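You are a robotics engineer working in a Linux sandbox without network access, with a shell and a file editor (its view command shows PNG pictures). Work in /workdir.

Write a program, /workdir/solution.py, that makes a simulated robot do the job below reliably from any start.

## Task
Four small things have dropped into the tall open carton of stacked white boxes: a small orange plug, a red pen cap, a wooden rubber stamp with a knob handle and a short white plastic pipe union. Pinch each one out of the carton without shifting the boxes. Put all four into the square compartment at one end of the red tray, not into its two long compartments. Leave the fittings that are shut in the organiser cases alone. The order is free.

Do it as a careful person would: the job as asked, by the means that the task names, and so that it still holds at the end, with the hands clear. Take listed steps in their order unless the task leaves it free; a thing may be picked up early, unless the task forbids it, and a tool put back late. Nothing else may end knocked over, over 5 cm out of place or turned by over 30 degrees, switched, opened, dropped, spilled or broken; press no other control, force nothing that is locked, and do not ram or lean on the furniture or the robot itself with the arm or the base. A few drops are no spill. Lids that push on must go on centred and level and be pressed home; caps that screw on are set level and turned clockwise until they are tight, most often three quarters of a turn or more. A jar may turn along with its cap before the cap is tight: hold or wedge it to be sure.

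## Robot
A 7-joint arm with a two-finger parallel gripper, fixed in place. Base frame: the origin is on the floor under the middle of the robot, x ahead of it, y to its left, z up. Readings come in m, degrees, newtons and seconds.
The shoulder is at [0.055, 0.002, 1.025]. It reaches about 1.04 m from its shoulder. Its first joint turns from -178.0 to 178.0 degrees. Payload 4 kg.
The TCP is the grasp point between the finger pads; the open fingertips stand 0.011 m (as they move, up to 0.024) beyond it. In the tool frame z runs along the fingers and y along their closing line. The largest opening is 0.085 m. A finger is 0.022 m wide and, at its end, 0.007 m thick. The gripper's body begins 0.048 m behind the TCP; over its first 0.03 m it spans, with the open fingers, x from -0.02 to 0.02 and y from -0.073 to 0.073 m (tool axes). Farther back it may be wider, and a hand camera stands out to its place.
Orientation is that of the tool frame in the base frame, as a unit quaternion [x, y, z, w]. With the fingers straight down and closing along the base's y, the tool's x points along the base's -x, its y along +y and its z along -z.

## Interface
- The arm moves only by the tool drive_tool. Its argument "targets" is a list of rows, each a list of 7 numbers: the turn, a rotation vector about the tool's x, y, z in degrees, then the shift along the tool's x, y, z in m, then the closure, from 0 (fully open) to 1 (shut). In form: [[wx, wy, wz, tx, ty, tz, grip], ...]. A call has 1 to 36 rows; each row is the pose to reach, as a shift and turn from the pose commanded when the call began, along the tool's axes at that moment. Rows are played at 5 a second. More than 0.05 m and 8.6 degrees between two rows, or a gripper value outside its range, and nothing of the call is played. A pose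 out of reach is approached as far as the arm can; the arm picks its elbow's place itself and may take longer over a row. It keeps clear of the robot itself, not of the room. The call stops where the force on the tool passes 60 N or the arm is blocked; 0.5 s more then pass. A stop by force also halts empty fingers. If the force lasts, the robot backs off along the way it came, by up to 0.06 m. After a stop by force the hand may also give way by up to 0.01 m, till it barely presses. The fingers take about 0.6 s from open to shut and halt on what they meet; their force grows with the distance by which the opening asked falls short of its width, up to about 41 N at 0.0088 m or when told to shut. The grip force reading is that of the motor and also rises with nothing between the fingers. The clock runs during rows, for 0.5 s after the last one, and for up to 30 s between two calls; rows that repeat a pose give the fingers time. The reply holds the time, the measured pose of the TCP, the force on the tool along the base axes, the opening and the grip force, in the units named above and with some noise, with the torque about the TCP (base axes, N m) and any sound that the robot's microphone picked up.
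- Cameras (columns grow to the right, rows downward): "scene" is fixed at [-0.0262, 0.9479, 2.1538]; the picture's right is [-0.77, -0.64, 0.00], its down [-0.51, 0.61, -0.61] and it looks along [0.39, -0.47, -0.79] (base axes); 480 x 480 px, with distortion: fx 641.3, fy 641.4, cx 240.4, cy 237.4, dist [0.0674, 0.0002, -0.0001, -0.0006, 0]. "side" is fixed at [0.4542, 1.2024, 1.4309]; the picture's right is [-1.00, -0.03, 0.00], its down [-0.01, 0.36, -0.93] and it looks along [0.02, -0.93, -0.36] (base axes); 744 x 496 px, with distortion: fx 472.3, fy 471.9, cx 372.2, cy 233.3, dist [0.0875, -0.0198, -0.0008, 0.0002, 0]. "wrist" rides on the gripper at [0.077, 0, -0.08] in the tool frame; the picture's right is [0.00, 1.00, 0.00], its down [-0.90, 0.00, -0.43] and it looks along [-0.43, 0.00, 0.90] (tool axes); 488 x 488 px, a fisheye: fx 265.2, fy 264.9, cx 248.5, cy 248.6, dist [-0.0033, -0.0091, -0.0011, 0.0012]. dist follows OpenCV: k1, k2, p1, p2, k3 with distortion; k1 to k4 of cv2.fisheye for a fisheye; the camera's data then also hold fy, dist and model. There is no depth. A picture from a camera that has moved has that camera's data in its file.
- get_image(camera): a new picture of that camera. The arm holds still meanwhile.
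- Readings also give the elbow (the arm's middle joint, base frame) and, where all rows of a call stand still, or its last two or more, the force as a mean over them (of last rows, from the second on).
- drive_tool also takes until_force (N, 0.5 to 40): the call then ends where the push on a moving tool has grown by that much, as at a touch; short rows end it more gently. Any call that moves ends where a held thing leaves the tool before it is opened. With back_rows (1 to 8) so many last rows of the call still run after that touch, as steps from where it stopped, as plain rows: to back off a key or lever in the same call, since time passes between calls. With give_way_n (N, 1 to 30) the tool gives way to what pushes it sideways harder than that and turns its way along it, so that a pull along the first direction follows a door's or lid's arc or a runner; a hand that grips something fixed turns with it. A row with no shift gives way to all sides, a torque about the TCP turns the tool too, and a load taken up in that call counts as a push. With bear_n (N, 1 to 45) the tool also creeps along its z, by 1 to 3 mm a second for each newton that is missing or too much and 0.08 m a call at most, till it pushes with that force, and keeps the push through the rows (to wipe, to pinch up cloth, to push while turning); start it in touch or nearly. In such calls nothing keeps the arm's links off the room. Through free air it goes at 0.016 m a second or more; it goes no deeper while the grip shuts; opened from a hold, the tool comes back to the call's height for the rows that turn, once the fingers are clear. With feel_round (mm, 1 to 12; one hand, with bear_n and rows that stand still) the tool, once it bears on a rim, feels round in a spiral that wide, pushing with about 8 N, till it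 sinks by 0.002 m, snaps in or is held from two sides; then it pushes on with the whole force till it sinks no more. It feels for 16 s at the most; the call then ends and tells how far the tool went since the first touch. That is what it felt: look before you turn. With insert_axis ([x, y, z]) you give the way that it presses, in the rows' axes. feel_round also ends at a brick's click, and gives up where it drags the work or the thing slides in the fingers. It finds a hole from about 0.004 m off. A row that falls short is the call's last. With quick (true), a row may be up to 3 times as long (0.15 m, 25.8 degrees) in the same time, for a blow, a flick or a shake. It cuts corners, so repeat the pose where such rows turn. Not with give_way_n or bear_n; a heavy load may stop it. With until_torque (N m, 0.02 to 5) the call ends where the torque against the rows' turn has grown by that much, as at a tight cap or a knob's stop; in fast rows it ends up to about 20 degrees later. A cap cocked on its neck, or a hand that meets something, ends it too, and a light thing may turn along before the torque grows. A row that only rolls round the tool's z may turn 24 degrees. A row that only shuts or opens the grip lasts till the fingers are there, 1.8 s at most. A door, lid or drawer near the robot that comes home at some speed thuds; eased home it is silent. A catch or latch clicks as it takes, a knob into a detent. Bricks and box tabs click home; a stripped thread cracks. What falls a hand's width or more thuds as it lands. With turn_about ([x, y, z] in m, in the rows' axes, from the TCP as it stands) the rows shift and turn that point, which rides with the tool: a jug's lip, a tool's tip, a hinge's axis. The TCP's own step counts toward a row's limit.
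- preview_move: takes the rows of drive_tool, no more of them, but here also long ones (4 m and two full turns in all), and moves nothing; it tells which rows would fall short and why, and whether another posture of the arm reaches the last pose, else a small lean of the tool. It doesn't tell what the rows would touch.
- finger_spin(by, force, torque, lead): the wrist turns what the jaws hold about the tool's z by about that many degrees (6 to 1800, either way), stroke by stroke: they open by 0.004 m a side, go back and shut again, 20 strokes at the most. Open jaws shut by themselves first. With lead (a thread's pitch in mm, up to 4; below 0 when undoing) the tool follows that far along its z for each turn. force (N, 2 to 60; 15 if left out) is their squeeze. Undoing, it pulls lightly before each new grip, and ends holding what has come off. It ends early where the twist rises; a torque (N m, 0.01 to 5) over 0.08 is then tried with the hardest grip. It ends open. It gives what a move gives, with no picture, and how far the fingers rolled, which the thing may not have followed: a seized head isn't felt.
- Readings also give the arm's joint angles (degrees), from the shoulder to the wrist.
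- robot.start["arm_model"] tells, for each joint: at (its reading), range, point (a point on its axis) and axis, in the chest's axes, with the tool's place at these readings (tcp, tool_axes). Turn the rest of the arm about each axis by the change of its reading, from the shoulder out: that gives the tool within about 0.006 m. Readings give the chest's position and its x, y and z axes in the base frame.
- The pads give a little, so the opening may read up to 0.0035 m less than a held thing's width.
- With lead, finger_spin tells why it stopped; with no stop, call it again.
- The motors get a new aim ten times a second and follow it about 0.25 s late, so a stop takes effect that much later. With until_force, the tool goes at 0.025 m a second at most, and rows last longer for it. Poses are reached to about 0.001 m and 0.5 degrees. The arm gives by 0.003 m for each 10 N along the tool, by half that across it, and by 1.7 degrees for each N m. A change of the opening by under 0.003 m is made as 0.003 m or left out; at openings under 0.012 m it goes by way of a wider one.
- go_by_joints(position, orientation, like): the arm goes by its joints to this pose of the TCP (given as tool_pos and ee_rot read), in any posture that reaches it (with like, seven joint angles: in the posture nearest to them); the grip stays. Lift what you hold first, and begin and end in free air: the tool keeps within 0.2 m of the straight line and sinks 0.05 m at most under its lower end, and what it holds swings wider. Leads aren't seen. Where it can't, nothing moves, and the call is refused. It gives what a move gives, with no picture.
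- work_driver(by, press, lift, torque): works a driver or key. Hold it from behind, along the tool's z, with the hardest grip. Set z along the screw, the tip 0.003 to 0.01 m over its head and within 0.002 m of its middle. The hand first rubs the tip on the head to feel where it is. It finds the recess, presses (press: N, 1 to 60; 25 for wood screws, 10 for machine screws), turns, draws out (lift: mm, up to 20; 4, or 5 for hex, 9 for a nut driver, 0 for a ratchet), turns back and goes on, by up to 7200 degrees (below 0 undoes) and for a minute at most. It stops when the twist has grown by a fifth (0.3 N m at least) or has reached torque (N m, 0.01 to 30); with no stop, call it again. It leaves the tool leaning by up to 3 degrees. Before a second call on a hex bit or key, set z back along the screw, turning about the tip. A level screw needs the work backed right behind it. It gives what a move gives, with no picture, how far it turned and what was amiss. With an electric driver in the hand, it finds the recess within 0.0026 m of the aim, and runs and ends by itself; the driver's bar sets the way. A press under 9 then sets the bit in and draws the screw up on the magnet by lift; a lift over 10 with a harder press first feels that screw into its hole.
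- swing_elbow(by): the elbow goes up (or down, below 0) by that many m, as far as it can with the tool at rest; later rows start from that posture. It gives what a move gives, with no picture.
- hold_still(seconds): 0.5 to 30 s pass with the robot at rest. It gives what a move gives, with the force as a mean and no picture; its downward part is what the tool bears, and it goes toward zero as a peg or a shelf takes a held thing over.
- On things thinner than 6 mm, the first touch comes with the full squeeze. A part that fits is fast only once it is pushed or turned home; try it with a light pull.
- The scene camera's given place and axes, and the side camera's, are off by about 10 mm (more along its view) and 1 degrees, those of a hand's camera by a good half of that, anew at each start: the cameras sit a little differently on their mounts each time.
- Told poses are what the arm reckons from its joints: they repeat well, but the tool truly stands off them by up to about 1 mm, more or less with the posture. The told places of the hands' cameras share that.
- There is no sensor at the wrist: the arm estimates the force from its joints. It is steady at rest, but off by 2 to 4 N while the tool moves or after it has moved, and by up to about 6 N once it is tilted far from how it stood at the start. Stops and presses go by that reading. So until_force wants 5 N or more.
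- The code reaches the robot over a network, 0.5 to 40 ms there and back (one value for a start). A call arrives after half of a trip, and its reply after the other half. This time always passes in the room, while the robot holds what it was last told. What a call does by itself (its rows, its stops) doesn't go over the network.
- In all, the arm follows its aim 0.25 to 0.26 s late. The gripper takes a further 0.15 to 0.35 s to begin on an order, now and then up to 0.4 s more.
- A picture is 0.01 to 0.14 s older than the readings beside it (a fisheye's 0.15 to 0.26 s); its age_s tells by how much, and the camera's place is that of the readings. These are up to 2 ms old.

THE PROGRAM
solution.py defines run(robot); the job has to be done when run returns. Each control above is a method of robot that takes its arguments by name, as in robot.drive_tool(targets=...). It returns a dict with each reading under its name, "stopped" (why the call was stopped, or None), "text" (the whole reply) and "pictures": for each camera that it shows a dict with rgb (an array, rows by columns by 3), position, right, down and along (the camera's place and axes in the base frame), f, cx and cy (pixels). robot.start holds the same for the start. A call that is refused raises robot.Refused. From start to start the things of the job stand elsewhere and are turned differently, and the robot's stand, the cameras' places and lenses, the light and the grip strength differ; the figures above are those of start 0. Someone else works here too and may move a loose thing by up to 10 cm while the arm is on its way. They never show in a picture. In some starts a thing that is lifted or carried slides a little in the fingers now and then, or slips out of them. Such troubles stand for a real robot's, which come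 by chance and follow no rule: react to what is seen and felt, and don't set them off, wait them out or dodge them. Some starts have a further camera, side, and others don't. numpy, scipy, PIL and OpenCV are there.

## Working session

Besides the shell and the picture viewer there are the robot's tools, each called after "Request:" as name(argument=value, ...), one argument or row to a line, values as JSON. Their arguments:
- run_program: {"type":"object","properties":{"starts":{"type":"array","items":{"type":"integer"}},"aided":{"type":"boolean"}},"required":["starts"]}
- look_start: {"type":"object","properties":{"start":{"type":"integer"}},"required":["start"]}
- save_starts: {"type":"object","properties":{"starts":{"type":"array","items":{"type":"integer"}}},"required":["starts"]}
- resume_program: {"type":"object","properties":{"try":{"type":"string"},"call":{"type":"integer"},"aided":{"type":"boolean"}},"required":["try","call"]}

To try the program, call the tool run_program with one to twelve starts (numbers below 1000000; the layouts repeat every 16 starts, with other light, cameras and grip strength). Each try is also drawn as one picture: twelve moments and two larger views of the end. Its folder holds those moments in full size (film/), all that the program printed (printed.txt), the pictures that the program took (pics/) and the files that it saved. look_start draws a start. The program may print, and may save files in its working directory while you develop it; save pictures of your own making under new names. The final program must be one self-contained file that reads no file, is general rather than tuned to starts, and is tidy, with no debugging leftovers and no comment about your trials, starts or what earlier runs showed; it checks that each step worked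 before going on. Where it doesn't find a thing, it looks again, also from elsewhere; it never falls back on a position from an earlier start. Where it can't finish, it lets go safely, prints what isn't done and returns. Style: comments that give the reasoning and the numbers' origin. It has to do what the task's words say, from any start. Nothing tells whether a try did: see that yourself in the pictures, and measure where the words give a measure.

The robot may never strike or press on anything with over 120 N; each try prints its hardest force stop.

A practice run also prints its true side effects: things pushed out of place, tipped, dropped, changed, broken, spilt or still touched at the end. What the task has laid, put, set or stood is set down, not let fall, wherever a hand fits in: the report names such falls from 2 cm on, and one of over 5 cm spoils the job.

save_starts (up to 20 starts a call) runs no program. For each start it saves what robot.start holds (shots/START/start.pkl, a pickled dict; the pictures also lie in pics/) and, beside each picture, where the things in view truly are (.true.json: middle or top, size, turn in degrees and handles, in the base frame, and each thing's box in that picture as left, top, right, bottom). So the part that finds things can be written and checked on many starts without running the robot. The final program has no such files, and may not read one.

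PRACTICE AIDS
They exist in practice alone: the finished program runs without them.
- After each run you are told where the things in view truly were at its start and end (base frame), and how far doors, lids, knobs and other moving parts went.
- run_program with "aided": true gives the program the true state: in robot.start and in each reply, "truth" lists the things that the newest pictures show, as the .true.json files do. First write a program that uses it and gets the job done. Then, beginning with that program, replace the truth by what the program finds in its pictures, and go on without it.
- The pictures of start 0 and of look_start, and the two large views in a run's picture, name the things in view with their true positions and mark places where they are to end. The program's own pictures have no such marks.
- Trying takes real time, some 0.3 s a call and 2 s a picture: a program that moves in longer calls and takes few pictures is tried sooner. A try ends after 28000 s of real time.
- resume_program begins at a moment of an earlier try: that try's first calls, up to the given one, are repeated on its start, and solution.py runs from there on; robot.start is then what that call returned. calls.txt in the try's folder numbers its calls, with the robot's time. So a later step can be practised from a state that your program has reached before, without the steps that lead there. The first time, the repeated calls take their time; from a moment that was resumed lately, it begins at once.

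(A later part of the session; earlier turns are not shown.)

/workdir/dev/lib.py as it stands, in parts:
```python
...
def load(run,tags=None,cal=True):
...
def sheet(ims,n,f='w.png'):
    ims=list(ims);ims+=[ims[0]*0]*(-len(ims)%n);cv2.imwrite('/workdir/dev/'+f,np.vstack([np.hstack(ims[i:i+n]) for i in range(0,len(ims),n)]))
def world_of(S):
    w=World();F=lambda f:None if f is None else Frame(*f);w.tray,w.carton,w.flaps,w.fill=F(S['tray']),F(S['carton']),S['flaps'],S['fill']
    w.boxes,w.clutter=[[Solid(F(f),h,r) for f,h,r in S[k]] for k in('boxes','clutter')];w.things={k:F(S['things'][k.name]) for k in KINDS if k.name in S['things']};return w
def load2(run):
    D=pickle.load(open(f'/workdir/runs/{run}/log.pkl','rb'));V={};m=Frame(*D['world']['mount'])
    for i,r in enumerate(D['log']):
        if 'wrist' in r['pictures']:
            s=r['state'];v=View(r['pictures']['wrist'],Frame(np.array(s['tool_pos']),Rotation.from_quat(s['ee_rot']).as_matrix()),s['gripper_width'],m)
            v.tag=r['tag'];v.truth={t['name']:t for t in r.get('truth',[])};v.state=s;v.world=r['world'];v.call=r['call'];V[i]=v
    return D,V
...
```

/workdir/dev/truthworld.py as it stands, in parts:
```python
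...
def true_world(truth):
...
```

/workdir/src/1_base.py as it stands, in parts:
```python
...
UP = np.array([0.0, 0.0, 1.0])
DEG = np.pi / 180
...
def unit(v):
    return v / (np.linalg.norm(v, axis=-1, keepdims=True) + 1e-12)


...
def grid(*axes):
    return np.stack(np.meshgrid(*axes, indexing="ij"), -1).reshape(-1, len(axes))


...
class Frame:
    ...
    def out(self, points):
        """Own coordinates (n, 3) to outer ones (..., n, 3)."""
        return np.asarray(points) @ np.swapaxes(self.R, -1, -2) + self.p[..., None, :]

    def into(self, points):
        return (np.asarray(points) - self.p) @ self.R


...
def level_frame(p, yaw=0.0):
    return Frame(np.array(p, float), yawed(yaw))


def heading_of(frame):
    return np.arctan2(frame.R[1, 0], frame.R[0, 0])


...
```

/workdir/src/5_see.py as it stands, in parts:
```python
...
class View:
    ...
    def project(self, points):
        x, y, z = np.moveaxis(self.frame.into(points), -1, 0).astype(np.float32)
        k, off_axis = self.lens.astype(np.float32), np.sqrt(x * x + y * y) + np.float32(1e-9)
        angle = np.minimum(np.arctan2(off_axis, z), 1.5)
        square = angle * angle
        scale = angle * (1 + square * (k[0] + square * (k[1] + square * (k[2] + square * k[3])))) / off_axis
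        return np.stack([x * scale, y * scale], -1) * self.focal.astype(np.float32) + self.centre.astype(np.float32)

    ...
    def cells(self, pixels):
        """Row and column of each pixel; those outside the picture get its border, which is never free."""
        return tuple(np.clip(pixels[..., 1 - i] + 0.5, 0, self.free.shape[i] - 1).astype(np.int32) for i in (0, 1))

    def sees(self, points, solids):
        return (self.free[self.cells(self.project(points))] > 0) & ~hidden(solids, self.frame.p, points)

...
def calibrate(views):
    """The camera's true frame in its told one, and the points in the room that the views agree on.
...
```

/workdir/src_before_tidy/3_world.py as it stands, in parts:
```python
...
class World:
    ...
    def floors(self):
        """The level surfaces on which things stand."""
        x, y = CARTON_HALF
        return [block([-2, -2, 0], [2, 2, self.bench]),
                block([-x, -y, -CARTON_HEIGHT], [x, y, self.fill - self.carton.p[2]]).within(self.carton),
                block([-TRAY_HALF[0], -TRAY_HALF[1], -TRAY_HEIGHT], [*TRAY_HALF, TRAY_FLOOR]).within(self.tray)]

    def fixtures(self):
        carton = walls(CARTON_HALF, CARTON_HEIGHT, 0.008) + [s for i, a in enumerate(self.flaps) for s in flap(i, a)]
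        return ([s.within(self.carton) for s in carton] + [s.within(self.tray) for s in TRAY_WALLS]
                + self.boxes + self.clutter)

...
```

```bash
cd /workdir; cat src/5_see.py
```

```text
# --------------------------------------------------------------------------------------------------- pictures

BINS = 12       # of an edge's direction in a picture, 15 degrees each

# Ranges of hue and saturation, wide enough for the cameras' colour casts and for the tray's red glow.
RED, CARDBOARD = (-10, 16, 0.5, 1), (14, 48, 0.25, 1)
COLOURS = {PLUG: (5, 32, 0.55, 1), CAP: (-12, 12, 0.5, 1), STAMP: (14, 46, 0.3, 0.85), UNION: (-180, 180, 0, 0.55)}


def to_hsv(rgb):
    """Hue in degrees (red is 0), saturation and brightness."""
    hsv = cv2.cvtColor(cv2.GaussianBlur(rgb.astype(np.float32), (0, 0), 1.0), cv2.COLOR_RGB2HSV)
    hsv[..., 0] = (hsv[..., 0] + 180) % 360 - 180
    return hsv


def coloured(hsv, colour):
    return ((hsv[..., 0] >= colour[0]) & (hsv[..., 0] <= colour[1])
            & (hsv[..., 1] >= colour[2]) & (hsv[..., 1] <= colour[3]))


class View:
    """One picture of the hand's camera, a fisheye."""

    def __init__(self, picture, tool, opening, mount):
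        self.picture, self.rgb, self.tool, self.opening = picture, picture["rgb"], tool, opening
        axes = np.column_stack([picture["right"], picture["down"], picture["along"]])
        self.told = Frame(np.array(picture["position"], float), Rotation.from_matrix(axes).as_matrix())
        self.focal, self.centre = np.array([picture["f"], picture["fy"]]), np.array([picture["cx"], picture["cy"]])
        self.lens = np.array(picture["dist"][:4], float)
        self.hsv = to_hsv(self.rgb)[..., :2].astype(np.float16)
        self.remount(mount)

    def remount(self, mount):
        """Correct the camera's told frame, and mark the pixels that show neither the hand nor the lens's dark rim."""
        self.frame = self.told @ mount
        self.free = np.zeros(self.rgb.shape[:2], np.uint8)
        cv2.circle(self.free, self.centre.round().astype(int), int(self.focal[0]), 1, -1)
        for part in hand_parts(self.opening):
            cv2.fillConvexPoly(self.free, cv2.convexHull(self.project(self.tool.out(part)).round().astype(np.int32)), 0)
        self.free = cv2.erode(self.free, np.ones((7, 7)), borderValue=0)

    def project(self, points):
        x, y, z = np.moveaxis(self.frame.into(points), -1, 0).astype(np.float32)
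        k, off_axis = self.lens.astype(np.float32), np.sqrt(x * x + y * y) + np.float32(1e-9)
        angle = np.minimum(np.arctan2(off_axis, z), 1.5)
        square = angle * angle
        scale = angle * (1 + square * (k[0] + square * (k[1] + square * (k[2] + square * k[3])))) / off_axis
        return np.stack([x * scale, y * scale], -1) * self.focal.astype(np.float32) + self.centre.astype(np.float32)

    def own_rays(self, pixels):
        """Directions in the camera's axes."""
        bent = (np.asarray(pixels, float) - self.centre) / self.focal
        angles = np.linspace(0, 1.5, 600)
        radii = angles * np.polyval([*self.lens[::-1], 1], angles ** 2)
        angle = np.interp(np.linalg.norm(bent, axis=-1), radii, angles)
        return np.concatenate([unit(bent) * np.sin(angle)[..., None], np.cos(angle)[..., None]], -1)

    def rays(self, pixels):
        return self.own_rays(pixels) @ self.frame.R.T

    def cells(self, pixels):
        """Row and column of each pixel; those outside the picture get its border, which is never free."""
        return tuple(np.clip(pixels[..., 1 - i] + 0.5, 0, self.free.shape[i] - 1).astype(np.int32) for i in (0, 1))

    def sees(self, points, solids):
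        return (self.free[self.cells(self.project(points))] > 0) & ~hidden(solids, self.frame.p, points)

    def shows(self, points, colour):
        return coloured(self.hsv[self.cells(self.project(points))], colour)

    @cached_property
    def features(self):
        """SIFT features well away from the hand, whose place in the picture isn't known before the calibration."""
        points, descriptors = cv2.SIFT_create(1200, contrastThreshold=0.015).detectAndCompute(
            cv2.cvtColor(self.rgb, cv2.COLOR_RGB2GRAY), cv2.erode(self.free, np.ones((41, 41))))
        # OpenCV's SIFT doubles the picture first, which shifts its points by a quarter pixel.
        return self.own_rays(np.array([point.pt for point in points]).reshape(-1, 2) - 0.25), descriptors

    @cached_property
    def edges(self):
        """Thin edges to a fraction of a pixel: their places, normals and strengths (0 to 1)."""
        # Grain grows with the root of the light, so this scale treats shade and sun alike.
        image = cv2.GaussianBlur(self.rgb.astype(np.float32), (0, 0), 0.9)
        light = np.sqrt(cv2.GaussianBlur(image, (0, 0), 8) + 40)
        gx, gy = cv2.Sobel(image, -1, 1, 0) / light, cv2.Sobel(image, -1, 0, 1) / light
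        xx, yy, xy = (gx * gx).sum(2), (gy * gy).sum(2), 2 * (gx * gy).sum(2)
        normal, size = bearing(np.arctan2(xy, xx - yy) / 2), np.sqrt(xx + yy + np.hypot(xx - yy, xy))
        size /= np.percentile(size[self.free > 0], 25)
        steps = (normal * np.minimum(size * 30, 30000)[..., None]).astype(np.int16)
        on_edge = cv2.Canny(steps[..., 0], steps[..., 1], 45, 90, L2gradient=True) > 0
        places, normal, peak = np.argwhere(on_edge)[:, ::-1], normal[on_edge], size[on_edge]
        before, after = (ndimage.map_coordinates(size, (places + s * normal).T[::-1], order=1) for s in (-1, 1))
        shift = np.clip((before - after) / (2 * (before + after - 2 * peak) - 1e-9), -0.6, 0.6)
        return (places + normal * shift[:, None]).astype(np.float32), normal, np.minimum(peak / 5, 1)

    @lru_cache(maxsize=12)
    def edge_tables(self):
        """For each bin of direction and each pixel: the nearest edge within 20 degrees, and how dense such edges are.

        They take 6 MB, so they are kept for no more views than one fit uses.
        """
        places, normals, strengths = self.edges
        nearest, density = [], []
        for wanted in bearing(np.arange(BINS) * np.pi / BINS):
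            alike = np.flatnonzero(np.abs(normals @ wanted) > np.cos(20 * DEG))
            index, weight = np.zeros(self.free.shape, np.int32), np.zeros(self.free.shape, np.float32)
            index[self.cells(places[alike])], weight[self.cells(places[alike])] = alike, strengths[alike]
            labels = cv2.distanceTransformWithLabels((weight == 0).astype(np.uint8), cv2.DIST_L2, 5,
                                                     labelType=cv2.DIST_LABEL_PIXEL)[1]
            nearest.append(np.append(0, index[weight > 0])[labels].astype(np.uint16))
            density.append(cv2.GaussianBlur(weight, (0, 0), 8)[::4, ::4].copy())
        return np.array(nearest), np.array(density)

    def across(self, points, tangents):
        """The normals, in the picture, of edges that run along these tangents."""
        along = unit(self.project(points + 0.001 * tangents) - self.project(points))
        return np.stack([along[..., 1], -along[..., 0]], -1)

    def match(self, pixels, normals, scale):
        """For each expected edge: the offset of the nearest like one, its fit (0 to 1), and the fit by chance."""
        (places, _, strengths), (nearest, density) = self.edges, self.edge_tables()
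        bins = np.round(np.arctan2(normals[..., 1], normals[..., 0]) * BINS / np.pi).astype(np.int32) % BINS
        rows, columns = self.cells(pixels)
        index, free = nearest[bins, rows, columns], self.free[rows, columns]
        dx, dy = places[index, 0] - pixels[..., 0], places[index, 1] - pixels[..., 1]
        offset, aside = dx * normals[..., 0] + dy * normals[..., 1], dx * normals[..., 1] - dy * normals[..., 0]
        fit = strengths[index] * np.exp(-(offset / scale) ** 2 / 2 - (aside / (scale + 1)) ** 2 / 2)
        chance = 1 - np.exp(-np.float32(2.5 * scale) * density[bins, rows // 4, columns // 4])
        return offset, fit * free, chance * free


def calibrate(views):
    """The camera's true frame in its told one, and the points in the room that the views agree on.

    The arm's poses are good to a millimetre, so the mount is the one correction that makes the rays through
    matching features meet. Turning the hand between the views tells its shift from that of the room.
    """
    matcher, pairs = cv2.BFMatcher(), []
    for (i, first), (j, second) in itertools.combinations(enumerate(views), 2):
        apart = np.linalg.norm(first.told.p - second.told.p)
        if apart > 0.015 and min(len(first.features[0]), len(second.features[0])) > 2:
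            pairs += [(i, best.queryIdx, j, best.trainIdx)
                      for best, next_best in matcher.knnMatch(first.features[1], second.features[1], k=2)
                      if best.distance < 0.7 * next_best.distance]
    if len(pairs) < 60:
        raise Trouble("too few features to calibrate the camera")
    i, a, j, b = np.array(pairs).T
    offsets = np.cumsum([0] + [len(view.features[0]) for view in views])
    a, b, rays = a + offsets[i], b + offsets[j], np.vstack([view.features[0] for view in views])
    told, owner = stacked([view.told for view in views]), np.repeat(np.arange(len(views)), np.diff(offsets))

    def lines(x):
        cameras = told @ Frame(x[3:], turn(x[:3]))
        return cameras.p[owner], np.einsum("nij,nj->ni", cameras.R[owner], rays)

    def misses(x):
        eyes, directions = lines(x)
        first, second = (np.cross(eyes[b] - eyes[a], directions[k]) for k in (a, b))
        angles = (first * directions[b]).sum(1) / np.sqrt((first ** 2 + second ** 2).sum(1) + 1e-12)
        return angles * views[0].focal[0]

    def costs(x, pixels):
        # Misses of more than some pixels count ever less. The last six terms keep the mount near its told place
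        # (1 degree, 10 mm), the more firmly the fewer views there are to fix it.
        miss = misses(x)
        return np.append(np.sign(miss) * pixels * np.sqrt(np.log1p((miss / pixels) ** 2)),
                         40 / len(views) ** 2 * x / np.repeat([DEG, 0.01], 3))

    x = np.zeros(6)
    for pixels in (2, 0.3):
        x = least_squares(costs, x, args=(pixels,), x_scale=0.01).x

    # A point counts if one feature meets its matches in two other views there, at a usable angle.
    eyes, directions = lines(x)
    base, cosine = eyes[b] - eyes[a], (directions[a] * directions[b]).sum(1)
    depth = (base * (directions[a] - cosine[:, None] * directions[b])).sum(1) / (1 - cosine ** 2 + 1e-12)
    good = (np.abs(misses(x)) < 0.7) & (cosine < np.cos(8 * DEG)) & (depth > 0.1) & (depth < 1)
    points = (eyes[a] + depth[:, None] * directions[a])[good]
    repeated = cKDTree(points).query(points, k=3)[0][:, 2] < 0.004
    return Frame(x[3:], turn(x[:3])), points[repeated]


# ------------------------------------------------------------------------------------------ fitting the models

@dataclass(frozen=True, eq=False)
class Outline:
    """Short pieces of a model's possible edges, each with the normals of the two faces that meet there."""
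    points: np.ndarray
    tangents: np.ndarray
    faces: np.ndarray
    solids: list            # which hide parts of it

    def __add__(self, other):
        return Outline(np.vstack([self.points, other.points]), np.vstack([self.tangents, other.tangents]),
                       np.vstack([self.faces, other.faces]), self.solids + other.solids)

    def seen_from(self, eye, frame):
        """Points and tangents of the pieces that show: the silhouette, and sharp creases turned to the eye."""
        sight = unit(frame.into(eye) - self.points)
        facing = np.einsum("nkj,nj->nk", self.faces, sight) > 0
        sharp = (self.faces[:, 0] * self.faces[:, 1]).sum(1) < 0.6
        shown = np.flatnonzero(np.where(sharp, facing.any(1), facing[:, 0] != facing[:, 1])
                               & (np.abs((self.tangents * sight).sum(1)) < 0.95))
        shown = shown[~hidden(self.solids, frame.into(eye), self.points[shown])]
        return frame.out(self.points[shown]), self.tangents[shown] @ frame.R.T


def straight_edge(start, end, faces, step):
    start, end = np.array(start, float), np.array(end, float)
    count = max(1, round(np.linalg.norm(end - start) / step))
    return Outline(start + (np.arange(count)[:, None] + 0.5) / count * (end - start),
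                   np.tile(unit(end - start), (count, 1)), np.tile(np.array(faces, float), (count, 1, 1)), [])


def joined(outlines):
    return sum(outlines[1:], outlines[0])


def box_outline(solid, step):
    edges = []
    for axis, first, second in itertools.product(range(3), (-1, 1), (-1, 1)):
        along = solid.frame.R[:, axis] * solid.half[axis]
        faces = np.roll(solid.frame.R.T, -axis, 0)[1:] * [[first], [second]]
        middle = solid.frame.p + np.roll(solid.half, -axis)[1:] @ faces
        edges.append(straight_edge(middle - along, middle + along, faces, step))
    return replace(joined(edges), solids=[solid.shrunk(0.0005)])


@lru_cache(maxsize=None)
def thing_outline(kind):
    """Lines along its sides every 7.5 degrees, a ring at each bend of its profile, and its base; pieces of 3 mm."""
    profile = np.array(((0, kind.profile[0][1]),) + kind.profile + ((kind.bore, kind.height),)
                       + ((kind.bore, kind.height - 0.01),) * int(kind.bore > 0))
    if kind is UNION:
        profile = np.vstack([[[kind.bore, 0.01], [kind.bore, 0]], profile[1:]])
    normals = unit(np.diff(profile, axis=0))[:, ::-1] * [1, -1]
    parts = []

    def around(pair, angle):
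        return np.append(pair[0] * bearing(angle), pair[1])

    for (low, high), normal in zip(zip(profile, profile[1:]), normals):
        if high[1] > low[1]:
            for angle in np.arange(48) * 7.5 * DEG:
                faces = [around(normal, angle + side * 3.75 * DEG) for side in (-1, 1)]
                parts.append(straight_edge(around(low, angle), around(high, angle), faces, 0.003))
    for (radius, z), below, above in zip(profile[1:], normals, normals[1:]):
        if below[0] * above[1] > below[1] * above[0] and not (kind.base and z == kind.base[2]):
            angles = np.linspace(0, 2 * np.pi, round(2 * np.pi * radius / 0.003), endpoint=False)
            parts.append(Outline(np.array([around((radius, z), a) for a in angles]),
                                 np.array([around((1, 0), a + np.pi / 2) for a in angles]),
                                 np.array([[around(below, a), around(above, a)] for a in angles]), []))
    if kind.base:
        parts.append(box_outline(kind.solids[-1], 0.003))
    cores = [block([-min(r0, r1)] * 2 + [z0], [min(r0, r1)] * 2 + [z1], round=True).shrunk(0.0005)
             for (r0, z0), (r1, z1) in zip(kind.profile, kind.profile[1:]) if z1 > z0]
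    outline = joined(parts)
    return replace(outline, solids=outline.solids + cores)


def showing(outline, frame, view, solids):
    points, tangents = outline.seen_from(view.frame.p, frame)
    seen = view.sees(points, solids)
    return points[seen], tangents[seen]


def agreement(outline, frame, views, solids, scale=1.0):
    """The share of an outline's showing pieces that lie on edges beyond chance, and how many show."""
    total, count = 0.0, 0
    for view in views:
        points, tangents = showing(outline, frame, view, solids)
        _, fit, chance = view.match(view.project(points), view.across(points, tangents), scale)
        total, count = total + (fit - chance).sum(), count + len(points)
    return total / (count + 10), count


# What a fit may change: turns about x, y, z, then shifts along them.
ON_FLOOR, UPRIGHT, FREE = [2, 3, 4], [2, 3, 4, 5], [0, 1, 2, 3, 4, 5]


def refine(outline, frame, views, solids, freedom, scales=(3, 2, 1.4, 1)):
    """Move a model till its edges lie on those of the pictures (least squares, heeding ever nearer edges only)."""
    for scale in scales:
        pieces = [[frame.inverse.out(points), tangents @ frame.R]
                  for points, tangents in (showing(outline, frame, view, solids) for view in views)]
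        for _ in range(3):
            pivot = frame.out([outline.points.mean(0)])[0]
            # A little damping (a pixel's worth for 2 degrees or 1 mm) holds what the edges leave open.
            normal, pull = np.diag(np.repeat([1 / (2 * DEG), 1 / 0.001], 3) ** 2), np.zeros(6)
            for view, (points, tangents) in zip(views, pieces):
                points, tangents = frame.out(points), tangents @ frame.R.T
                pixels, normals = view.project(points), view.across(points, tangents)
                offset, fit, _ = view.match(pixels, normals, scale)
                sideways = unit(np.cross(points - view.frame.p, tangents))
                gain = ((view.project(points + 0.001 * sideways) - pixels) * normals).sum(1) / 0.001
                rows = gain[:, None] * np.c_[np.cross(points - pivot, sideways), sideways]
                normal, pull = normal + (rows.T * fit) @ rows, pull + (rows.T * fit) @ offset
            step = np.zeros(6)
            step[freedom] = np.linalg.solve(normal[np.ix_(freedom, freedom)], pull[freedom])
            frame = Frame(pivot + step[3:] + turn(step[:3]) @ (frame.p - pivot), turn(step[:3]) @ frame.R)
    return frame
```

```bash
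cd /workdir; sed -n 198,212p src/4_plan.py; cat dev/lib.py; cat dev/a69.py; cat dev/tail.py dev/sabo.py dev/build.sh dev/lg.sh; ls; ls runs 2>/dev/null | tail -30; df -h . | tail -1
```

```text
        for slant in [np.zeros(2)] + [r * bearing(a) for r in (0.1, 0.25) for a in np.arange(8) * np.pi / 4]:
            way = self.way_out(tool, away + away[2] * np.append(slant, 0))
            if way is not None:
                ways.append((tightness(clearance(solids, way, points, ENOUGH)).mean() + 0.2 * np.hypot(*slant), way))
        if not ways:
            raise NoWay("the arm can't lift from here")
        return min(ways, key=lambda item: item[0])[1]

    def pinches(self, kind, hold, aims, slack):
        """The tool poses that take a thing by one hold, its frames in them, their costs, and their aims.

        An aim is a row of: the fingers' lean and its bearing, their twist from shutting square to the faces that they
        meet, and how far the held spot lies off the pads' middle and inside their tips. Aims that can't work drop out.
        """
        thing, (lean, heading, twist, aside, inside) = self.world.things[kind], aims.T
import sys,pickle,json,time,glob,os
os.environ['OMP_NUM_THREADS']=os.environ['OPENBLAS_NUM_THREADS']='1'
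for _f in sorted(glob.glob('/workdir/src/[1-9]*.py'))+['/workdir/dev/truthworld.py']: exec(compile(open(_f).read(),_f,'exec'))
np.set_printoptions(precision=4,suppress=True,linewidth=200)
ID=Frame(np.zeros(3),np.eye(3))
def load(run,tags=None,cal=True):
    D=pickle.load(open(f'/workdir/runs/{run}/log.pkl','rb'));V=[]
    for r in D['log']:
        if 'wrist' in r['pictures'] and (tags is None or r['tag'].split()[0] in tags):
            s=r['state'];v=View(r['pictures']['wrist'],Frame(np.array(s['tool_pos']),Rotation.from_quat(s['ee_rot']).as_matrix()),s['gripper_width'],ID)
            v.tag=r['tag'];v.truth={t['name']:t for t in r.get('truth',[])};v.state=s;V.append(v)
    if cal:
        f=f'/workdir/dev/cache/{run}.npy'
        if not os.path.exists(f):
            m,_=calibrate([v for v in V if v.tag.split()[0] in('sweep','carton','tray','hover','over','left','end','lifted','survey')]);np.save(f,np.c_[m.p,m.R])
        a=np.load(f);D['mount']=Frame(a[:,0],a[:,1:])
        for v in V:v.remount(D['mount'])
    return D,V
def draw(v,items,centre=None,half=60,zoom=3,edges=False,gain=1):
    im=np.clip(v.rgb[...,::-1]*float(gain),0,255).astype(np.uint8);c=np.array([244,244]) if centre is None else v.project(centre)
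    o=np.clip(c-half,0,488-2*half).astype(int);im=cv2.resize(im[o[1]:o[1]+2*half,o[0]:o[0]+2*half],None,fx=zoom,fy=zoom,interpolation=cv2.INTER_CUBIC)
    P=lambda u:((u-o+.5)*zoom-.5).round().astype(int)
    if edges:
        for u in P(v.edges[0]):
            if 0<=u[0]<im.shape[1] and 0<=u[1]<im.shape[0]: im[u[1],u[0]]=(255,255,0)
    for pts,col in items:
        for u in P(v.project(pts)):cv2.circle(im,(int(u[0]),int(u[1])),1,col,-1)
    return im
def sheet(ims,n,f='w.png'):
    ims=list(ims);ims+=[ims[0]*0]*(-len(ims)%n);cv2.imwrite('/workdir/dev/'+f,np.vstack([np.hstack(ims[i:i+n]) for i in range(0,len(ims),n)]))
def world_of(S):
    w=World();F=lambda f:None if f is None else Frame(*f);w.tray,w.carton,w.flaps,w.fill=F(S['tray']),F(S['carton']),S['flaps'],S['fill']
    w.boxes,w.clutter=[[Solid(F(f),h,r) for f,h,r in S[k]] for k in('boxes','clutter')];w.things={k:F(S['things'][k.name]) for k in KINDS if k.name in S['things']};return w
def load2(run):
    D=pickle.load(open(f'/workdir/runs/{run}/log.pkl','rb'));V={};m=Frame(*D['world']['mount'])
    for i,r in enumerate(D['log']):
        if 'wrist' in r['pictures']:
            s=r['state'];v=View(r['pictures']['wrist'],Frame(np.array(s['tool_pos']),Rotation.from_quat(s['ee_rot']).as_matrix()),s['gripper_width'],m)
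            v.tag=r['tag'];v.truth={t['name']:t for t in r.get('truth',[])};v.state=s;v.world=r['world'];v.call=r['call'];V[i]=v
    return D,V
def layout(run):
    s=int(run.split('start')[1].split('_')[0])%16
    return true_world(json.load(open(f'/workdir/shots/{s}/pics/000_scene.true.json'))['things'])
def plan_map(w,tw,scale=700):
    im=np.zeros((int(.95*scale),int(.65*scale),3),np.uint8);c=tw.carton;P=lambda q:np.c_[(.4+q[:,0])*scale,(.3-q[:,1])*scale].astype(np.int32)
    for b in tw.boxes:
        for p in P(c.into(b.frame.out(rim_outline(b.half[:2],.005).points))):im[p[1],p[0]]=255
    for b in sorted(w.obstacles(),key=lambda b:b.frame.p[2]+b.half[2]):
        q=c.into(b.frame.out(grid([-1,1],[-1,1],[-1,1])*b.half));cv2.polylines(im,[cv2.convexHull(P(q))],True,[int(x) for x in cv2.applyColorMap(np.uint8([[np.clip((q[:,2].max()+.27)/.36*255,0,255)]]),cv2.COLORMAP_TURBO)[0,0]],1)
    return im
from lib import *
ims=[]
for run in ('011_start69','011_start65','011_start66'):
    D,V=load2(run);w=world_of(D['world'])
    views=[v for v in V.values() if v.tag.split()[0]=='survey'];m,P=calibrate(views)
    im=np.zeros((560,440,3),np.uint8);sc=440;Q=lambda q:np.c_[(.5+q[:,0])*sc,(.35-q[:,1])*sc].astype(np.int32);c=w.carton
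    for p,z in zip(Q(c.into(P)),P[:,2]):
        cv2.circle(im,(int(p[0]),int(p[1])),1,[int(x) for x in cv2.applyColorMap(np.uint8([[np.clip((z-.8)/.3*255,0,255)]]),cv2.COLORMAP_TURBO)[0,0]],-1)
    for b in w.fixtures():
        q=c.into(b.frame.out(grid([-1,1],[-1,1],[-1,1])*b.half));cv2.polylines(im,[cv2.convexHull(Q(q))],True,(255,255,255),1)
    cv2.circle(im,tuple(int(x) for x in Q(c.into(np.array([[.055,0,1]])))[0]),8,(0,0,255),2)
    ims.append(im)
    print(run,w.bench)
    for t in D['log'][-1].get('truth',[]):
        if 'organiser' in t['name'] and 'latch' not in t['name']:print(t['name'],c.into(np.array(t['centre'])).round(3),t['size'])
sheet(ims,3)


import pickle, time, sys, traceback
_run = run
class Rec:
    def __init__(s,robot):
        s.r=robot;s.start=robot.start;s.Refused=robot.Refused;s.log=[];s.state=robot.start;s.f=open('log.txt','w');s.n=0;s.job=None;s.t0=time.time()
    def say(s,*a): print(*a,file=s.f,flush=True)
    def __getattr__(s,n):
        def call(**k):
            r=getattr(s.r,n)(**k);s.n+=1;tag=[f.name for f in traceback.extract_stack()[:-1] if hasattr(Job,f.name) and f.name not in('work','look','travel','transfer','crossed','go_off')]
            if n=='get_image':
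                s.log.append(dict(r,tag=' '.join(tag),call=s.n,world=snap(s.job),state={a:b for a,b in s.state.items() if a not in('pictures','truth')}));s.say(s.n,'picture',len(s.log)-1,*tag)
            else:
                s.state=r;s.say(s.n,*tag,n,len(k.get('targets',[])),k.get('until_force',''),'t',r['time_s'],r['tool_pos'],'F',r['wrist_force'],'w',r['gripper_width'],r['grip_force'],'q',np.round(r['joint angles']).astype(int).tolist(),r['stopped'] or '',*[l for l in r['text'].split('\n') if ':' not in l[:16] or 'sound' in l][1:2])
            return r
        return call
def snap(j):
    w=j.world;F=lambda f:None if f is None else (f.p,f.R)
    return dict(mount=F(j.mount),tray=F(w.tray),carton=F(w.carton),flaps=list(w.flaps),fill=w.fill,boxes=[(F(b.frame),b.half,b.round) for b in w.boxes],clutter=[(F(b.frame),b.half,b.round) for b in w.clutter],things={k.name:F(f) for k,f in w.things.items()},load=j.load and (j.load.kind.name,F(j.load.held),j.load.width))
def run(robot):
    np.set_printoptions(precision=4,suppress=True,linewidth=200)
    rec=Rec(robot);G=globals();init=Job.__init__
    def _init(s,r): init(s,r);rec.job=s
    Job.__init__=_init
    def trace(owner,name,show):
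        f=owner[name] if isinstance(owner,dict) else getattr(owner,name)
        def g(*a,**k):
            t=time.time();r=f(*a,**k);rec.say('     ',name,show(a,r),'%.1fs'%(time.time()-t));return r
        owner.__setitem__(name,g) if isinstance(owner,dict) else setattr(owner,name,g)
    trace(G,'settle',lambda a,r:f'{a[0].name} {len(a[2])}v {a[0].middle(r[0])} up {r[0].R[2,2]:.2f} moved {np.linalg.norm(a[0].middle(r[0])-a[0].middle(a[1]))*1000:.1f} fit {r[1]:.2f}')
    trace(G,'find_thing',lambda a,r:f'{a[0].name} {r[1]:.2f}')
    trace(G,'best_fit',lambda a,r:f'{r[0] and r[0].p} {r[1]:.2f}')
    trace(G,'calibrate',lambda a,r:f'{r[0].p} {len(r[1])}')
    trace(G,'find_clutter',lambda a,r:len(r));trace(G,'find_boxes',lambda a,r:len(r));trace(G,'find_flaps',lambda a,r:np.degrees(r));trace(G,'find_fill',lambda a,r:r)
    L=lambda p,m:'lean %d twist %d room %.1f'%(round(np.linalg.norm(p.arm.lean_and_twist(m.tool)[0])/DEG),round(wrap(p.arm.lean_and_twist(m.tool)[1]-p.arm.azimuth(m.tool.p))/DEG),float(m.room)*1000)
    trace(Planner,'pick',lambda a,r:a[1].name+' '+L(a[0],r[0])+f' w {r[0].load.width} span {r[0].span} away {r[0].away}')
    sd=Planner.set_down
    def _sd(s,*a):
        r=sd(s,*a)
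        if sys._getframe(1).f_code.co_name!='pick':rec.say('      set_down',L(s,r),r.tool.p,'merit %.1f up %.2f'%(r.merit,(r.tool@a[0].held).R[2,2]))
        return r
    Planner.set_down=_sd
    G['print']=lambda *a,**k:(__import__('builtins').print(*a,**k),None if k else rec.say('##',*a))
    try: _run(rec)
    finally:
        pickle.dump(dict(log=rec.log,start=robot.start,world=snap(rec.job)),open('log.pkl','wb'));rec.say('real',round(time.time()-rec.t0),'cpu',round(time.process_time()),'MB',__import__('resource').getrusage(0).ru_maxrss//1024)

# ---- dev only: open the fingers at a chosen moment of a carry, to get real dropped things to practise on
_rng=np.random.default_rng();_plan={};_Rec=Rec
class Rec(_Rec):
    def drive_tool(s,**k):
        call=_Rec.__getattr__(s,'drive_tool');j=s.job
        if j is None or j.load is None or k['targets'][0][:6]==[0]*6:return call(**k)
        n=j.load.kind.name
        if n not in _plan:_plan[n]=(_rng.choice(['none','lift','transit','square'],p=PHASES),_rng.random())
        phase,u=_plan[n];T=np.array(k['targets']);tool=j.arm.tool;P=tool.out(T[:,3:6]);o=j.grasp.tool.p;sq=j.world.square
        d=np.linalg.norm((P-o)[:,:2],axis=1)/np.linalg.norm((sq-o)[:2])
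        hit={'none':d<0,'done':d<0,'lift':(P[:,2]-o[2]>.03+.06*u)|(d>.1),'transit':d>.15+.65*u,'square':(d>.8)&(P[:,2]<sq[2]+.03+.3*u)}[phase]
        if not hit.any():return call(**k)
        i=hit.argmax();_plan[n]=('done',0);w=max(0,T[0,6]-.3);s.say('#### drop',n,phase,P[i]);
        rows=T[:i+4].copy();rows[max(0,i-1):,6]=w;call(targets=rows.tolist()[:36]);r=call(targets=[[0]*6+[T[0,6]]]*4)
        return dict(r,stopped='stopped in row 1: the held thing left the tool')
PHASES=[.1,.25,.65,0]
#!/bin/sh
cd /workdir; cat src/[1-9]*.py > solution.py; [ "$1" = final ] || cat dev/tail.py >> solution.py; [ "$1" = sabo ] && cat dev/sabo.py >> solution.py
python -m py_compile solution.py && wc -l solution.py
#!/bin/sh
# compact log: lg.sh RUN FROM TO
awk -v a=$2 -v b=$3 '/^[0-9]/{n=$1} n>=a&&n<=b' /workdir/runs/$1/log.txt | grep -v -E 'settle.* fit (-|0\.[01]|0\.2[0-4])|tour go|picture [0-9]+ .*tour' | sed -E 's/drive_tool //; s/ +/ /g; s/; the commanded.*//; s/ [0-9.]+s$//' | cut -c1-${4:-170}
__pycache__
dev
pics
runs
shots
solution.py
src
src_before_tidy
start0
007_start22
007_start23
007_start24
007_start25
008_start12
008_start13
008_start14
008_start15
008_start18
008_start20
009_start28
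009_start29
009_start30
009_start31
009_start34
009_start36
010_start33
010_start35
010_start37
010_start38
010_start39
010_start40
010_start48
011_start64
011_start65
011_start66
011_start69
011_start70
011_start73
011_start77
/dev/vda        252G  5.1G   77G   7% /
```

View /workdir/start0/pics/000_scene.png

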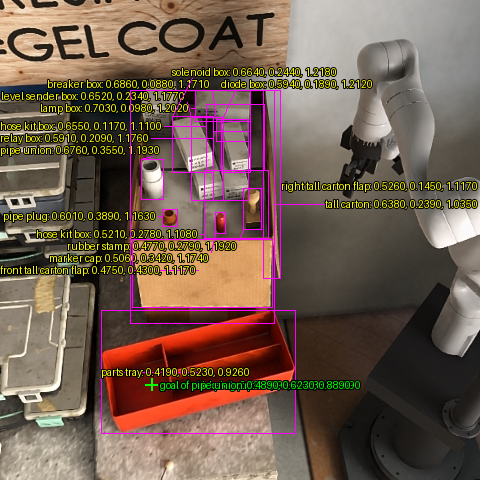

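```bash
cd /workdir/dev; cat truthworld.py; python - <<'E'
from lib import *
for s in range(16):
    T=json.load(open(f'/workdir/shots/{s}/pics/000_scene.true.json'))['things']
    w=true_world(T)
    c=w.carton
    if s==0:
        for t in T: print({k:v for k,v in t.items() if k!='box'})
    print(s,'tray in carton',c.into(w.tray.p).round(3),round((heading_of(w.tray)-heading_of(c))/DEG),'shoulder',c.into(np.array([.055,0,1])).round(2),[ (t['name'][:14],c.into(np.array(t['centre'])).round(2).tolist()) for t in T if 'organiser' in t['name'] and 'latch' not in t['name'] and 'lid' not in t['name']])
E
```

```text
TRUE={'pipe plug':PLUG,'marker cap':CAP,'rubber stamp':STAMP,'pipe union':UNION}
REFBOX=[(.073,.141,.07,.13,-5,1.186),(.066,.004,.04,.11,6,1.23),(.054,.146,.06,.12,82,1.218),(-.006,.014,.05,.2,9,1.198),(.054,-.012,.05,.16,4,1.198),(-.022,.015,.052,.115,13,1.238),(-.078,.152,.06,.09,-12,1.25)]
def true_frame(t):
    k=TRUE[t['name']]
    R=yawed(np.radians(t['yaw']))@turn([0,np.radians(t['tilt']),0])
    return Frame(np.array(t['centre'])-R[:,2]*k.height/2,R)
def true_world(truth):
    T={t['name']:t for t in truth};w=World()
    a=np.radians(T['pipe plug']['yaw']);Rc=yawed(a);C=np.array(T['pipe plug']['centre'])-Rc@[-.08,-.132,0];C[2]=1.19
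    w.carton=level_frame(C,a-5*DEG);w.fill=1.153;w.flaps=list(np.radians([8,8,14,26.5]))
    for x,y,sx,sy,yw,top in REFBOX:
        w.boxes.append(block([-sx/2,-sy/2,1.15],[sx/2,sy/2,top]).within(level_frame([*(C+Rc@[x,y,0])[:2],0],a+yw*DEG)))
    t=T['parts tray'];w.tray=level_frame([*t['centre'][:2],.9695],np.radians(t['yaw']))
    for n,k in TRUE.items():w.things[k]=true_frame(T[n])
    return w
{'name': 'pipe plug', 'centre': [0.601, 0.389, 1.163], 'size': [0.032, 0.03, 0.02], 'yaw': -135.0, 'tilt': 0, 'foot_top_z': [1.153, 1.173]}
{'name': 'parts tray', 'centre': [0.419, 0.523, 0.926], 'size': [0.37, 0.148, 0.088], 'yaw': 55.0, 'tilt': 0, 'foot_top_z': [0.882, 0.97]}
{'name': 'rubber stamp', 'centre': [0.477, 0.279, 1.192], 'size': [0.062, 0.03, 0.078], 'yaw': -45.0, 'tilt': 0, 'foot_top_z': [1.153, 1.231]}
{'name': 'marker cap', 'centre': [0.506, 0.342, 1.174], 'size': [0.018, 0.02, 0.042], 'yaw': -135.0, 'tilt': 0, 'foot_top_z': [1.153, 1.195]}
{'name': 'pipe union', 'centre': [0.676, 0.355, 1.193], 'size': [0.044, 0.044, 0.08], 'yaw': 95.0, 'tilt': 0, 'foot_top_z': [1.153, 1.233]}
{'name': 'right tall carton flap', 'centre': [0.526, 0.145, 1.117], 'handles': [[0.52, 0.14, 1.063]], 'moves': 'turns', 'axis': [0.64, -0.77, 0.0], 'pivot': [0.533, 0.152, 1.19], 'now': 262.0, 'shut_open': [0.0, 190.0]}
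{'name': 'diode box', 'centre': [0.594, 0.189, 1.212], 'size': [0.04, 0.11, 0.032], 'yaw': -129.0, 'tilt': 2, 'foot_top_z': [1.194, 1.23]}
{'name': 'relay box', 'centre': [0.591, 0.209, 1.176], 'size': [0.05, 0.16, 0.04], 'yaw': -131.0, 'tilt': 2, 'foot_top_z': [1.153, 1.198]}
{'name': 'hose kit box', 'centre': [0.521, 0.278, 1.108], 'size': [0.126, 0.205, 0.089], 'yaw': -140.0, 'tilt': 0, 'foot_top_z': [1.064, 1.153]}
{'name': 'hose kit box', 'centre': [0.655, 0.117, 1.11], 'size': [0.126, 0.205, 0.092], 'yaw': -140.0, 'tilt': 0, 'foot_top_z': [1.064, 1.156]}
{'name': 'breaker box', 'centre': [0.686, 0.088, 1.171], 'size': [0.07, 0.13, 0.03], 'yaw': -140.0, 'tilt': 0, 'foot_top_z': [1.156, 1.186]}
{'name': 'lamp box', 'centre': [0.703, 0.098, 1.202], 'size': [0.06, 0.12, 0.032], 'yaw': -53.0, 'tilt': 0, 'foot_top_z': [1.186, 1.218]}
{'name': 'level sender box', 'centre': [0.652, 0.234, 1.177], 'size': [0.05, 0.2, 0.042], 'yaw': -126.0, 'tilt': 0, 'foot_top_z': [1.156, 1.198]}
{'name': 'tall carton', 'centre': [0.638, 0.239, 1.035], 'size': [0.309, 0.456, 0.306], 'yaw': -135.0, 'tilt': 0, 'foot_top_z': [0.882, 1.188]}
{'name': 'solenoid box', 'centre': [0.664, 0.244, 1.218], 'size': [0.052, 0.115, 0.04], 'yaw': -122.0, 'tilt': 0, 'foot_top_z': [1.198, 1.238]}
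{'name': 'front tall carton flap', 'centre': [0.475, 0.43, 1.117], 'handles': [[0.456, 0.448, 1.064]], 'moves': 'turns', 'axis': [-0.77, -0.64, 0.0], 'pivot': [0.499, 0.405, 1.185], 'now': 243.5, 'shut_open': [0.0, 190.0]}
0 tray in carton [-0.015 -0.358 -0.22 ] 195 shoulder [ 0.6  -0.19 -0.19] []
1 tray in carton [-0.051 -0.458 -0.22 ] 5 shoulder [ 0.61 -0.29 -0.19] []
2 tray in carton [-0.033 -0.452 -0.22 ] -179 shoulder [ 0.54 -0.24 -0.19] []
3 tray in carton [-0.051 -0.458 -0.22 ] 5 shoulder [ 0.61 -0.29 -0.19] []
4 tray in carton [-0.051 -0.458 -0.22 ] 5 shoulder [ 0.65 -0.19 -0.19] []
5 tray in carton [-0.051 -0.458 -0.22 ] 5 shoulder [-0.18 -0.71 -0.19] []
6 tray in carton [-0.016 -0.406 -0.22 ] 22 shoulder [ 0.6  -0.24 -0.19] []
7 tray in carton [-0.05  -0.459 -0.22 ] 5 shoulder [-0.13 -0.76 -0.19] []
8 tray in carton [-0.016 -0.424 -0.22 ] -9 shoulder [ 0.55 -0.25 -0.19] []
9 tray in carton [-0.049 -0.458 -0.22 ] 5 shoulder [ 0.56 -0.27 -0.19] []
10 tray in carton [-0.027 -0.401 -0.22 ] -5 shoulder [ 0.6  -0.24 -0.19] []
11 tray in carton [-0.037 -0.439 -0.22 ] 139 shoulder [ 0.61 -0.29 -0.19] []
12 tray in carton [-0.05  -0.458 -0.22 ] 5 shoulder [ 0.59 -0.28 -0.19] []
13 tray in carton [-0.03  -0.407 -0.22 ] 198 shoulder [ 0.6  -0.24 -0.19] []
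14 tray in carton [-0.051 -0.458 -0.22 ] 5 shoulder [ 0.55 -0.25 -0.19] []
15 tray in carton [-0.051 -0.458 -0.22 ] 5 shoulder [ 0.65 -0.19 -0.19] []
```

```bash
cd /workdir/dev; cat hardlib.py hard2.py plantest.py land.py; cat ed.py; ./lg.sh 011_start69 100 150 200 | tail -70
```

```text
from lib import *
import mv
def hard():
    for s,n,place,T in pickle.load(open('cache/h1.pkl','rb'))+pickle.load(open('cache/h2.pkl','rb')):
        class R:start=pickle.load(open(f'../shots/{s}/start.pkl','rb'))
        w=layout(f'start{s}');w.things={KINDS[a]:Frame(*f) for a,f in T.items()}
        yield f'{s} {KINDS[n].name[-5:]} {place}',KINDS[n],Planner(Arm(R),w)
    for run,idx in(('010_start37',30),('010_start38',30)):
        D=pickle.load(open(f'../runs/{run}/log.pkl','rb'))
        class R:start=D['start']
        yield run,PLUG,Planner(Arm(R),world_of(D['log'][idx]['world']))
from hardlib import *
for n,(name,k,pl) in enumerate(hard()):
    if n%2!=int(sys.argv[1]):continue
    t=time.time();w=pl.world;arm=pl.arm;g=None
    try:
        r='G';g,_=pl.pick(k,[]);hand=hand_points(g.opening);hover=pl.way_out(g.tool,g.away)[-1]
        r='W';top=arm.polar(arm.azimuth(w.tray.p),.5,1.3,25*DEG);pl.route(top,hover,hand,w.obstacles()+w.floors())
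        r='O';del w.things[k];body=np.vstack([hand_points(round(g.load.width,3)),g.load.body]);up=pl.lift(g.tool,body,g.away)[-1]
        p=pl.set_down(g.load,[]);over=pl.way_out(p.tool,.137*UP)[-1];pl.route(up,over,body,w.obstacles()+w.floors());r=f'{float(g.room)*1000:.0f}/{float(p.room)*1000:.0f}'
    except Trouble as e:r='R' if 'no room' in str(e) else r
    print(name,r,'%.0fs'%(time.time()-t),flush=True)
import sys,pickle,json,time,glob,os
os.environ['OMP_NUM_THREADS']=os.environ['OPENBLAS_NUM_THREADS']='1'
for f in ['../src/1_base.py','../src/2_arm.py','../src/3_world.py','../src/4_plan.py','truthworld.py']: exec(compile(open(f).read(),f,'exec'))
np.set_printoptions(precision=3,suppress=True,linewidth=200)
class R:pass
order=[KINDS[int(c)] for c in sys.argv[1]]
for s in map(int,sys.argv[2:]):
    r=R();r.start=pickle.load(open(f'../shots/{s}/start.pkl','rb'));arm=Arm(r)
    w=true_world([t for f in glob.glob(f'../shots/{s}/pics/*.true.json') for t in json.load(open(f))['things']]);pl=Planner(arm,w)
    out=f'{s:2d}';t=time.time()
    for n,k in enumerate(order):
        try:
            g,res=pl.pick(k,order[n+1:]);load=g.load;p=pl.set_down(load,res)
            w.things[k]=p.tool@load.held;L=lambda m:'%d/%d/%.1f'%(round(np.linalg.norm(arm.lean_and_twist(m.tool)[0])/DEG),round(wrap(arm.lean_and_twist(m.tool)[1]-arm.azimuth(m.tool.p))/DEG),float(m.room)*1000)
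            out+=f' | {k.name[-4:]} {L(g):>11} {L(p):>12} {w.in_square(k):d}'
        except Trouble as e:out+=f' | {e}'
    print(out,'%.0fs'%(time.time()-t),flush=True)
from lib import *
import re
for run in sorted(os.listdir('../runs')):
    if run[:3] not in sys.argv[1:] or not os.path.exists(f'../runs/{run}/log.pkl'):continue
    D=pickle.load(open(f'../runs/{run}/log.pkl','rb'));w=world_of(D['world']);L=open(f'../runs/{run}/log.txt').read().split('\n');call=0;sab=False;pos=None
    for l in L:
        if l[:1].isdigit():
            call=int(l.split()[0]);m=re.search(r't [\d.]+ (\[.*?\])',l);pos=np.array(eval(m.group(1))) if m else pos
        if l.startswith('#### drop'):sab=True
        m=re.match(r'## the (.*) slipped',l)
        if m:
            k=[k for k in KINDS if k.name==m.group(1)][0];tn=[a for a,b in TRUE.items() if b is k][0]
            c=next((np.array(t['centre']) for r in D['log'] if r['call']>call for t in r.get('truth',[]) if t['name']==tn),None)
            if c is None:c=next((k.middle(Frame(*r['world']['things'][k.name])) for r in D['log'] if r['call']>call and k.name in r['world']['things']),None)
            f=lambda p:'None' if p is None else f'C{w.carton.into(p)[:2].round(2)} T{w.tray.into(p)[:2].round(2)} z{p[2]:.3f}'
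            print(run[4:],'sabo' if sab else 'REAL',k.name[-5:],f(pos),'->',f(c));sab=False
def sub(f,a,b):
    f='/workdir/src/'+f;s=open(f).read();assert s.count(a)==1,(f,a,s.count(a));open(f,'w').write(s.replace(a,b))
def between(f,a,b,new):
    f='/workdir/src/'+f;s=open(f).read();i=s.index(a);j=s.index(b,i) if b else len(s);open(f,'w').write(s[:i]+new+s[j:])
 settle orange plug 4v [0.5144 0.1511 0.8915] up 1.00 moved 0.6 fit 0.57
 pick orange plug lean 38 twist 141 room 3.4 w 0.023 span 0.024 away [-0.0307 0. 0.0307]
107 close_in 5 t 246.5 [0.5141, -0.0092, 1.1488] F [-0.1, 0.6, 0.2] w 0.0396 0.1 q [-8, 9, 1, 80, -11, 78, -26] 
## no clear way for the hand; looking again
108 recover hold_still 0 t 251.2 [0.5141, -0.0092, 1.1488] F [-0.2, 0.5, 0.2] w 0.0396 0.1 q [-8, 9, 1, 80, -11, 78, -26] 
 pick red pen cap lean 13 twist 0 room 9.0 w 0.018 span 0.018 away [0. 0. 0.0419]
109 close_in 5 t 256.5 [0.5141, -0.0092, 1.1488] F [-0.2, 0.6, 0.0] w 0.0336 0.0 q [-8, 9, 1, 80, -11, 78, -26] 
110 close_in go 4 t 257.9 [0.5143, -0.0094, 1.2405] F [1.1, 0.1, -0.7] w 0.0336 0.0 q [-8, 11, 2, 60, -11, 95, -29] 
111 close_in go 13 t 261.0 [0.6095, 0.1857, 1.2407] F [0.8, 0.1, 0.9] w 0.0336 0.1 q [17, 36, -7, 19, 5, 111, -1] 
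112 picture 34 close_in
 settle red pen cap 1v [0.613 0.1864 1.1745] up 1.00 moved 0.4 fit 0.50
 settle rubber stamp 1v [0.6765 0.1581 1.1925] up 1.00 moved 0.5 fit 0.42
113 close_in 5 8 t 264.2 [0.6108, 0.1852, 1.1991] F [0.8, -0.3, 1.8] w 0.0336 0.1 q [15, 32, -8, 36, 5, 99, -2] 
114 picture 35 close_in
 settle red pen cap 1v [0.6131 0.1865 1.1745] up 1.00 moved 0.1 fit 0.56
 settle rubber stamp 1v [0.6767 0.1578 1.1925] up 1.00 moved 0.8 fit 0.39
115 pinch 5 t 266.5 [0.6108, 0.1853, 1.1991] F [0.1, 0.1, 1.3] w 0.0176 23.1 q [16, 32, -8, 36, 5, 99, -2] 
116 pinch 2 t 267.8 [0.6101, 0.1852, 1.2414] F [0.3, -0.1, -0.4] w 0.0176 23.6 q [17, 37, -7, 19, 6, 111, -1] 
 set_down lean 13 twist -40 room 9.0 [ 0.4374 -0.0444 0.9306] merit -0.2 up 1.00
117 deliver go 1 t 269.0 [0.6101, 0.185, 1.2668] F [0.3, 1.1, 0.9] w 0.0176 22.8 q [17, 36, -7, 16, 6, 111, -1] 
#### drop red pen cap transit [0.5238 0.0704 1.2664]
118 deliver go 10 t 271.5 [0.4873, 0.0212, 1.2651] F [0.8, 0.1, 0.5] w 0.0344 0.1 q [8, 12, 2, 53, 6, 104, -33] 
119 deliver go 4 t 273.3 [0.4869, 0.021, 1.2651] F [0.2, 0.3, 1.4] w 0.0088 0.1 q [8, 12, 2, 54, 6, 104, -33] 
120 deliver go arrived hold_still 0 t 274.8 [0.4869, 0.021, 1.2652] F [0.2, 0.4, 1.5] w 0.0088 0.0 q [8, 12, 2, 54, 6, 104, -33] 
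## the red pen cap slipped; looking again
121 recover hold_still 0 t 276.8 [0.4869, 0.021, 1.2652] F [0.2, 0.5, 1.4] w 0.0088 0.1 q [8, 12, 2, 54, 6, 104, -33] 
124 hunt look_round tour open_hand 5 t 283.0 [0.4573, 0.0203, 1.1489] F [1.0, 0.0, 1.1] w 0.0848 0.0 q [4, -4, 1, 96, 0, 66, 0] 
 settle orange plug 4v [0.5141 0.1515 0.8915] up 1.00 moved 0.5 fit 0.54
 settle red pen cap 4v [0.4753 0.1483 0.9025] up 1.00 moved 4.7 fit 0.35
 settle red pen cap 4v [0.4742 0.1561 0.9006] up 0.82 moved 8.3 fit 0.36
 settle red pen cap 4v [0.4732 0.1604 0.8901] up 0.00 moved 0.3 fit 0.61
 find_thing red pen cap 0.61
 pick red pen cap lean 45 twist 112 room 9.0 w 0.018 span 0.032 away [-0.0565 0.0326 0.0326]
135 close_in 5 t 326.9 [0.3614, 0.1159, 1.149] F [0.5, 1.5, 0.5] w 0.048 0.1 q [30, -16, -1, 107, 11, 66, 24] 
136 close_in go 13 t 330.9 [0.3668, 0.2783, 1.1496] F [-1.5, -1.3, 2.2] w 0.048 0.0 q [52, 19, -28, 83, 49, 102, 55] 
137 close_in go 7 t 332.8 [0.3678, 0.2788, 0.9853] F [1.4, 0.4, 8.4] w 0.048 0.2 q [53, 29, -27, 102, 52, 83, 34] 
138 close_in go 7 t 334.8 [0.4046, 0.226, 0.9656] F [-7.2, 8.6, 44.8] w 0.048 0.0 q [40, 22, -27, 112, 53, 67, 39] 
139 close_in go 5 t 335.7 [0.4053, 0.227, 0.9667] F [0.2, -1.0, 4.8] w 0.048 0.1 q [38, 21, -27, 112, 52, 65, 40] stopped in row 2: the force on the tool passed its limit at 80 N (the readings are fro
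## Giving up: the arm was stopped in row 2: the force on the tool passed its limit at 80 N (the readings are from after the stop)
## Not in the square compartment: orange plug, red pen cap, rubber stamp, pipe union
real 602 cpu 138 MB 431
```

```bash
cd /workdir/dev; cat > ortho.py <<'E'
from lib import *
ims=[]
for run in sys.argv[1:]:
    D,V=load2(run);w=world_of(D['world'])
    views=[v for v in V.values() if v.tag.split()[0]=='survey'];f=f'cache/P_{run}.npy'
    if not os.path.exists(f):np.save(f,calibrate(views)[1])
    P=np.load(f);c=w.carton
    if c.into(w.tray.p)[1]>0:c=c@level_frame([0,0,0],np.pi)
    sc=500;H,W=550,500
    Q=lambda q:np.c_[(.55+q[:,0])*sc,(.3-q[:,1])*sc].astype(np.int32)
    g=np.indices((H,W)).reshape(2,-1).T;pts=c.out(np.c_[g[:,1]/sc-.55,.3-g[:,0]/sc,np.full(len(g),w.bench-c.p[2])])
    best=np.full(len(g),9.);im=np.zeros((len(g),3),np.uint8)
    for v in views:
        s=v.sees(pts+.003*UP,w.floors()[1:]+w.fixtures()[:12]);d=1-unit(v.frame.p-pts)[:,2];m=s&(d<best);best[m]=d[m];im[m]=v.rgb[v.cells(v.project(pts[m]))][:,::-1]
    im=im.reshape(H,W,3).copy()
    for p,z in zip(Q(c.into(P)),P[:,2]):
        cv2.circle(im,(int(p[0]),int(p[1])),2,[int(x) for x in cv2.applyColorMap(np.uint8([[np.clip((z-.85)/.25*255,0,255)]]),cv2.COLORMAP_TURBO)[0,0]],-1)
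    for b in w.fixtures():
        q=c.into(b.frame.out(grid([-1,1],[-1,1],[-1,1])*b.half));cv2.polylines(im,[cv2.convexHull(Q(q))],True,(255,255,255),1)
    cv2.circle(im,tuple(int(x) for x in Q(c.into(np.array([[.055,0,1]])))[0]),8,(0,0,255),2)
    ims.append(im)
sheet(ims,3)
E
python ortho.py 011_start69 011_start65 011_start66 010_start48 010_start39 011_start70
```

```text
(no output)
```

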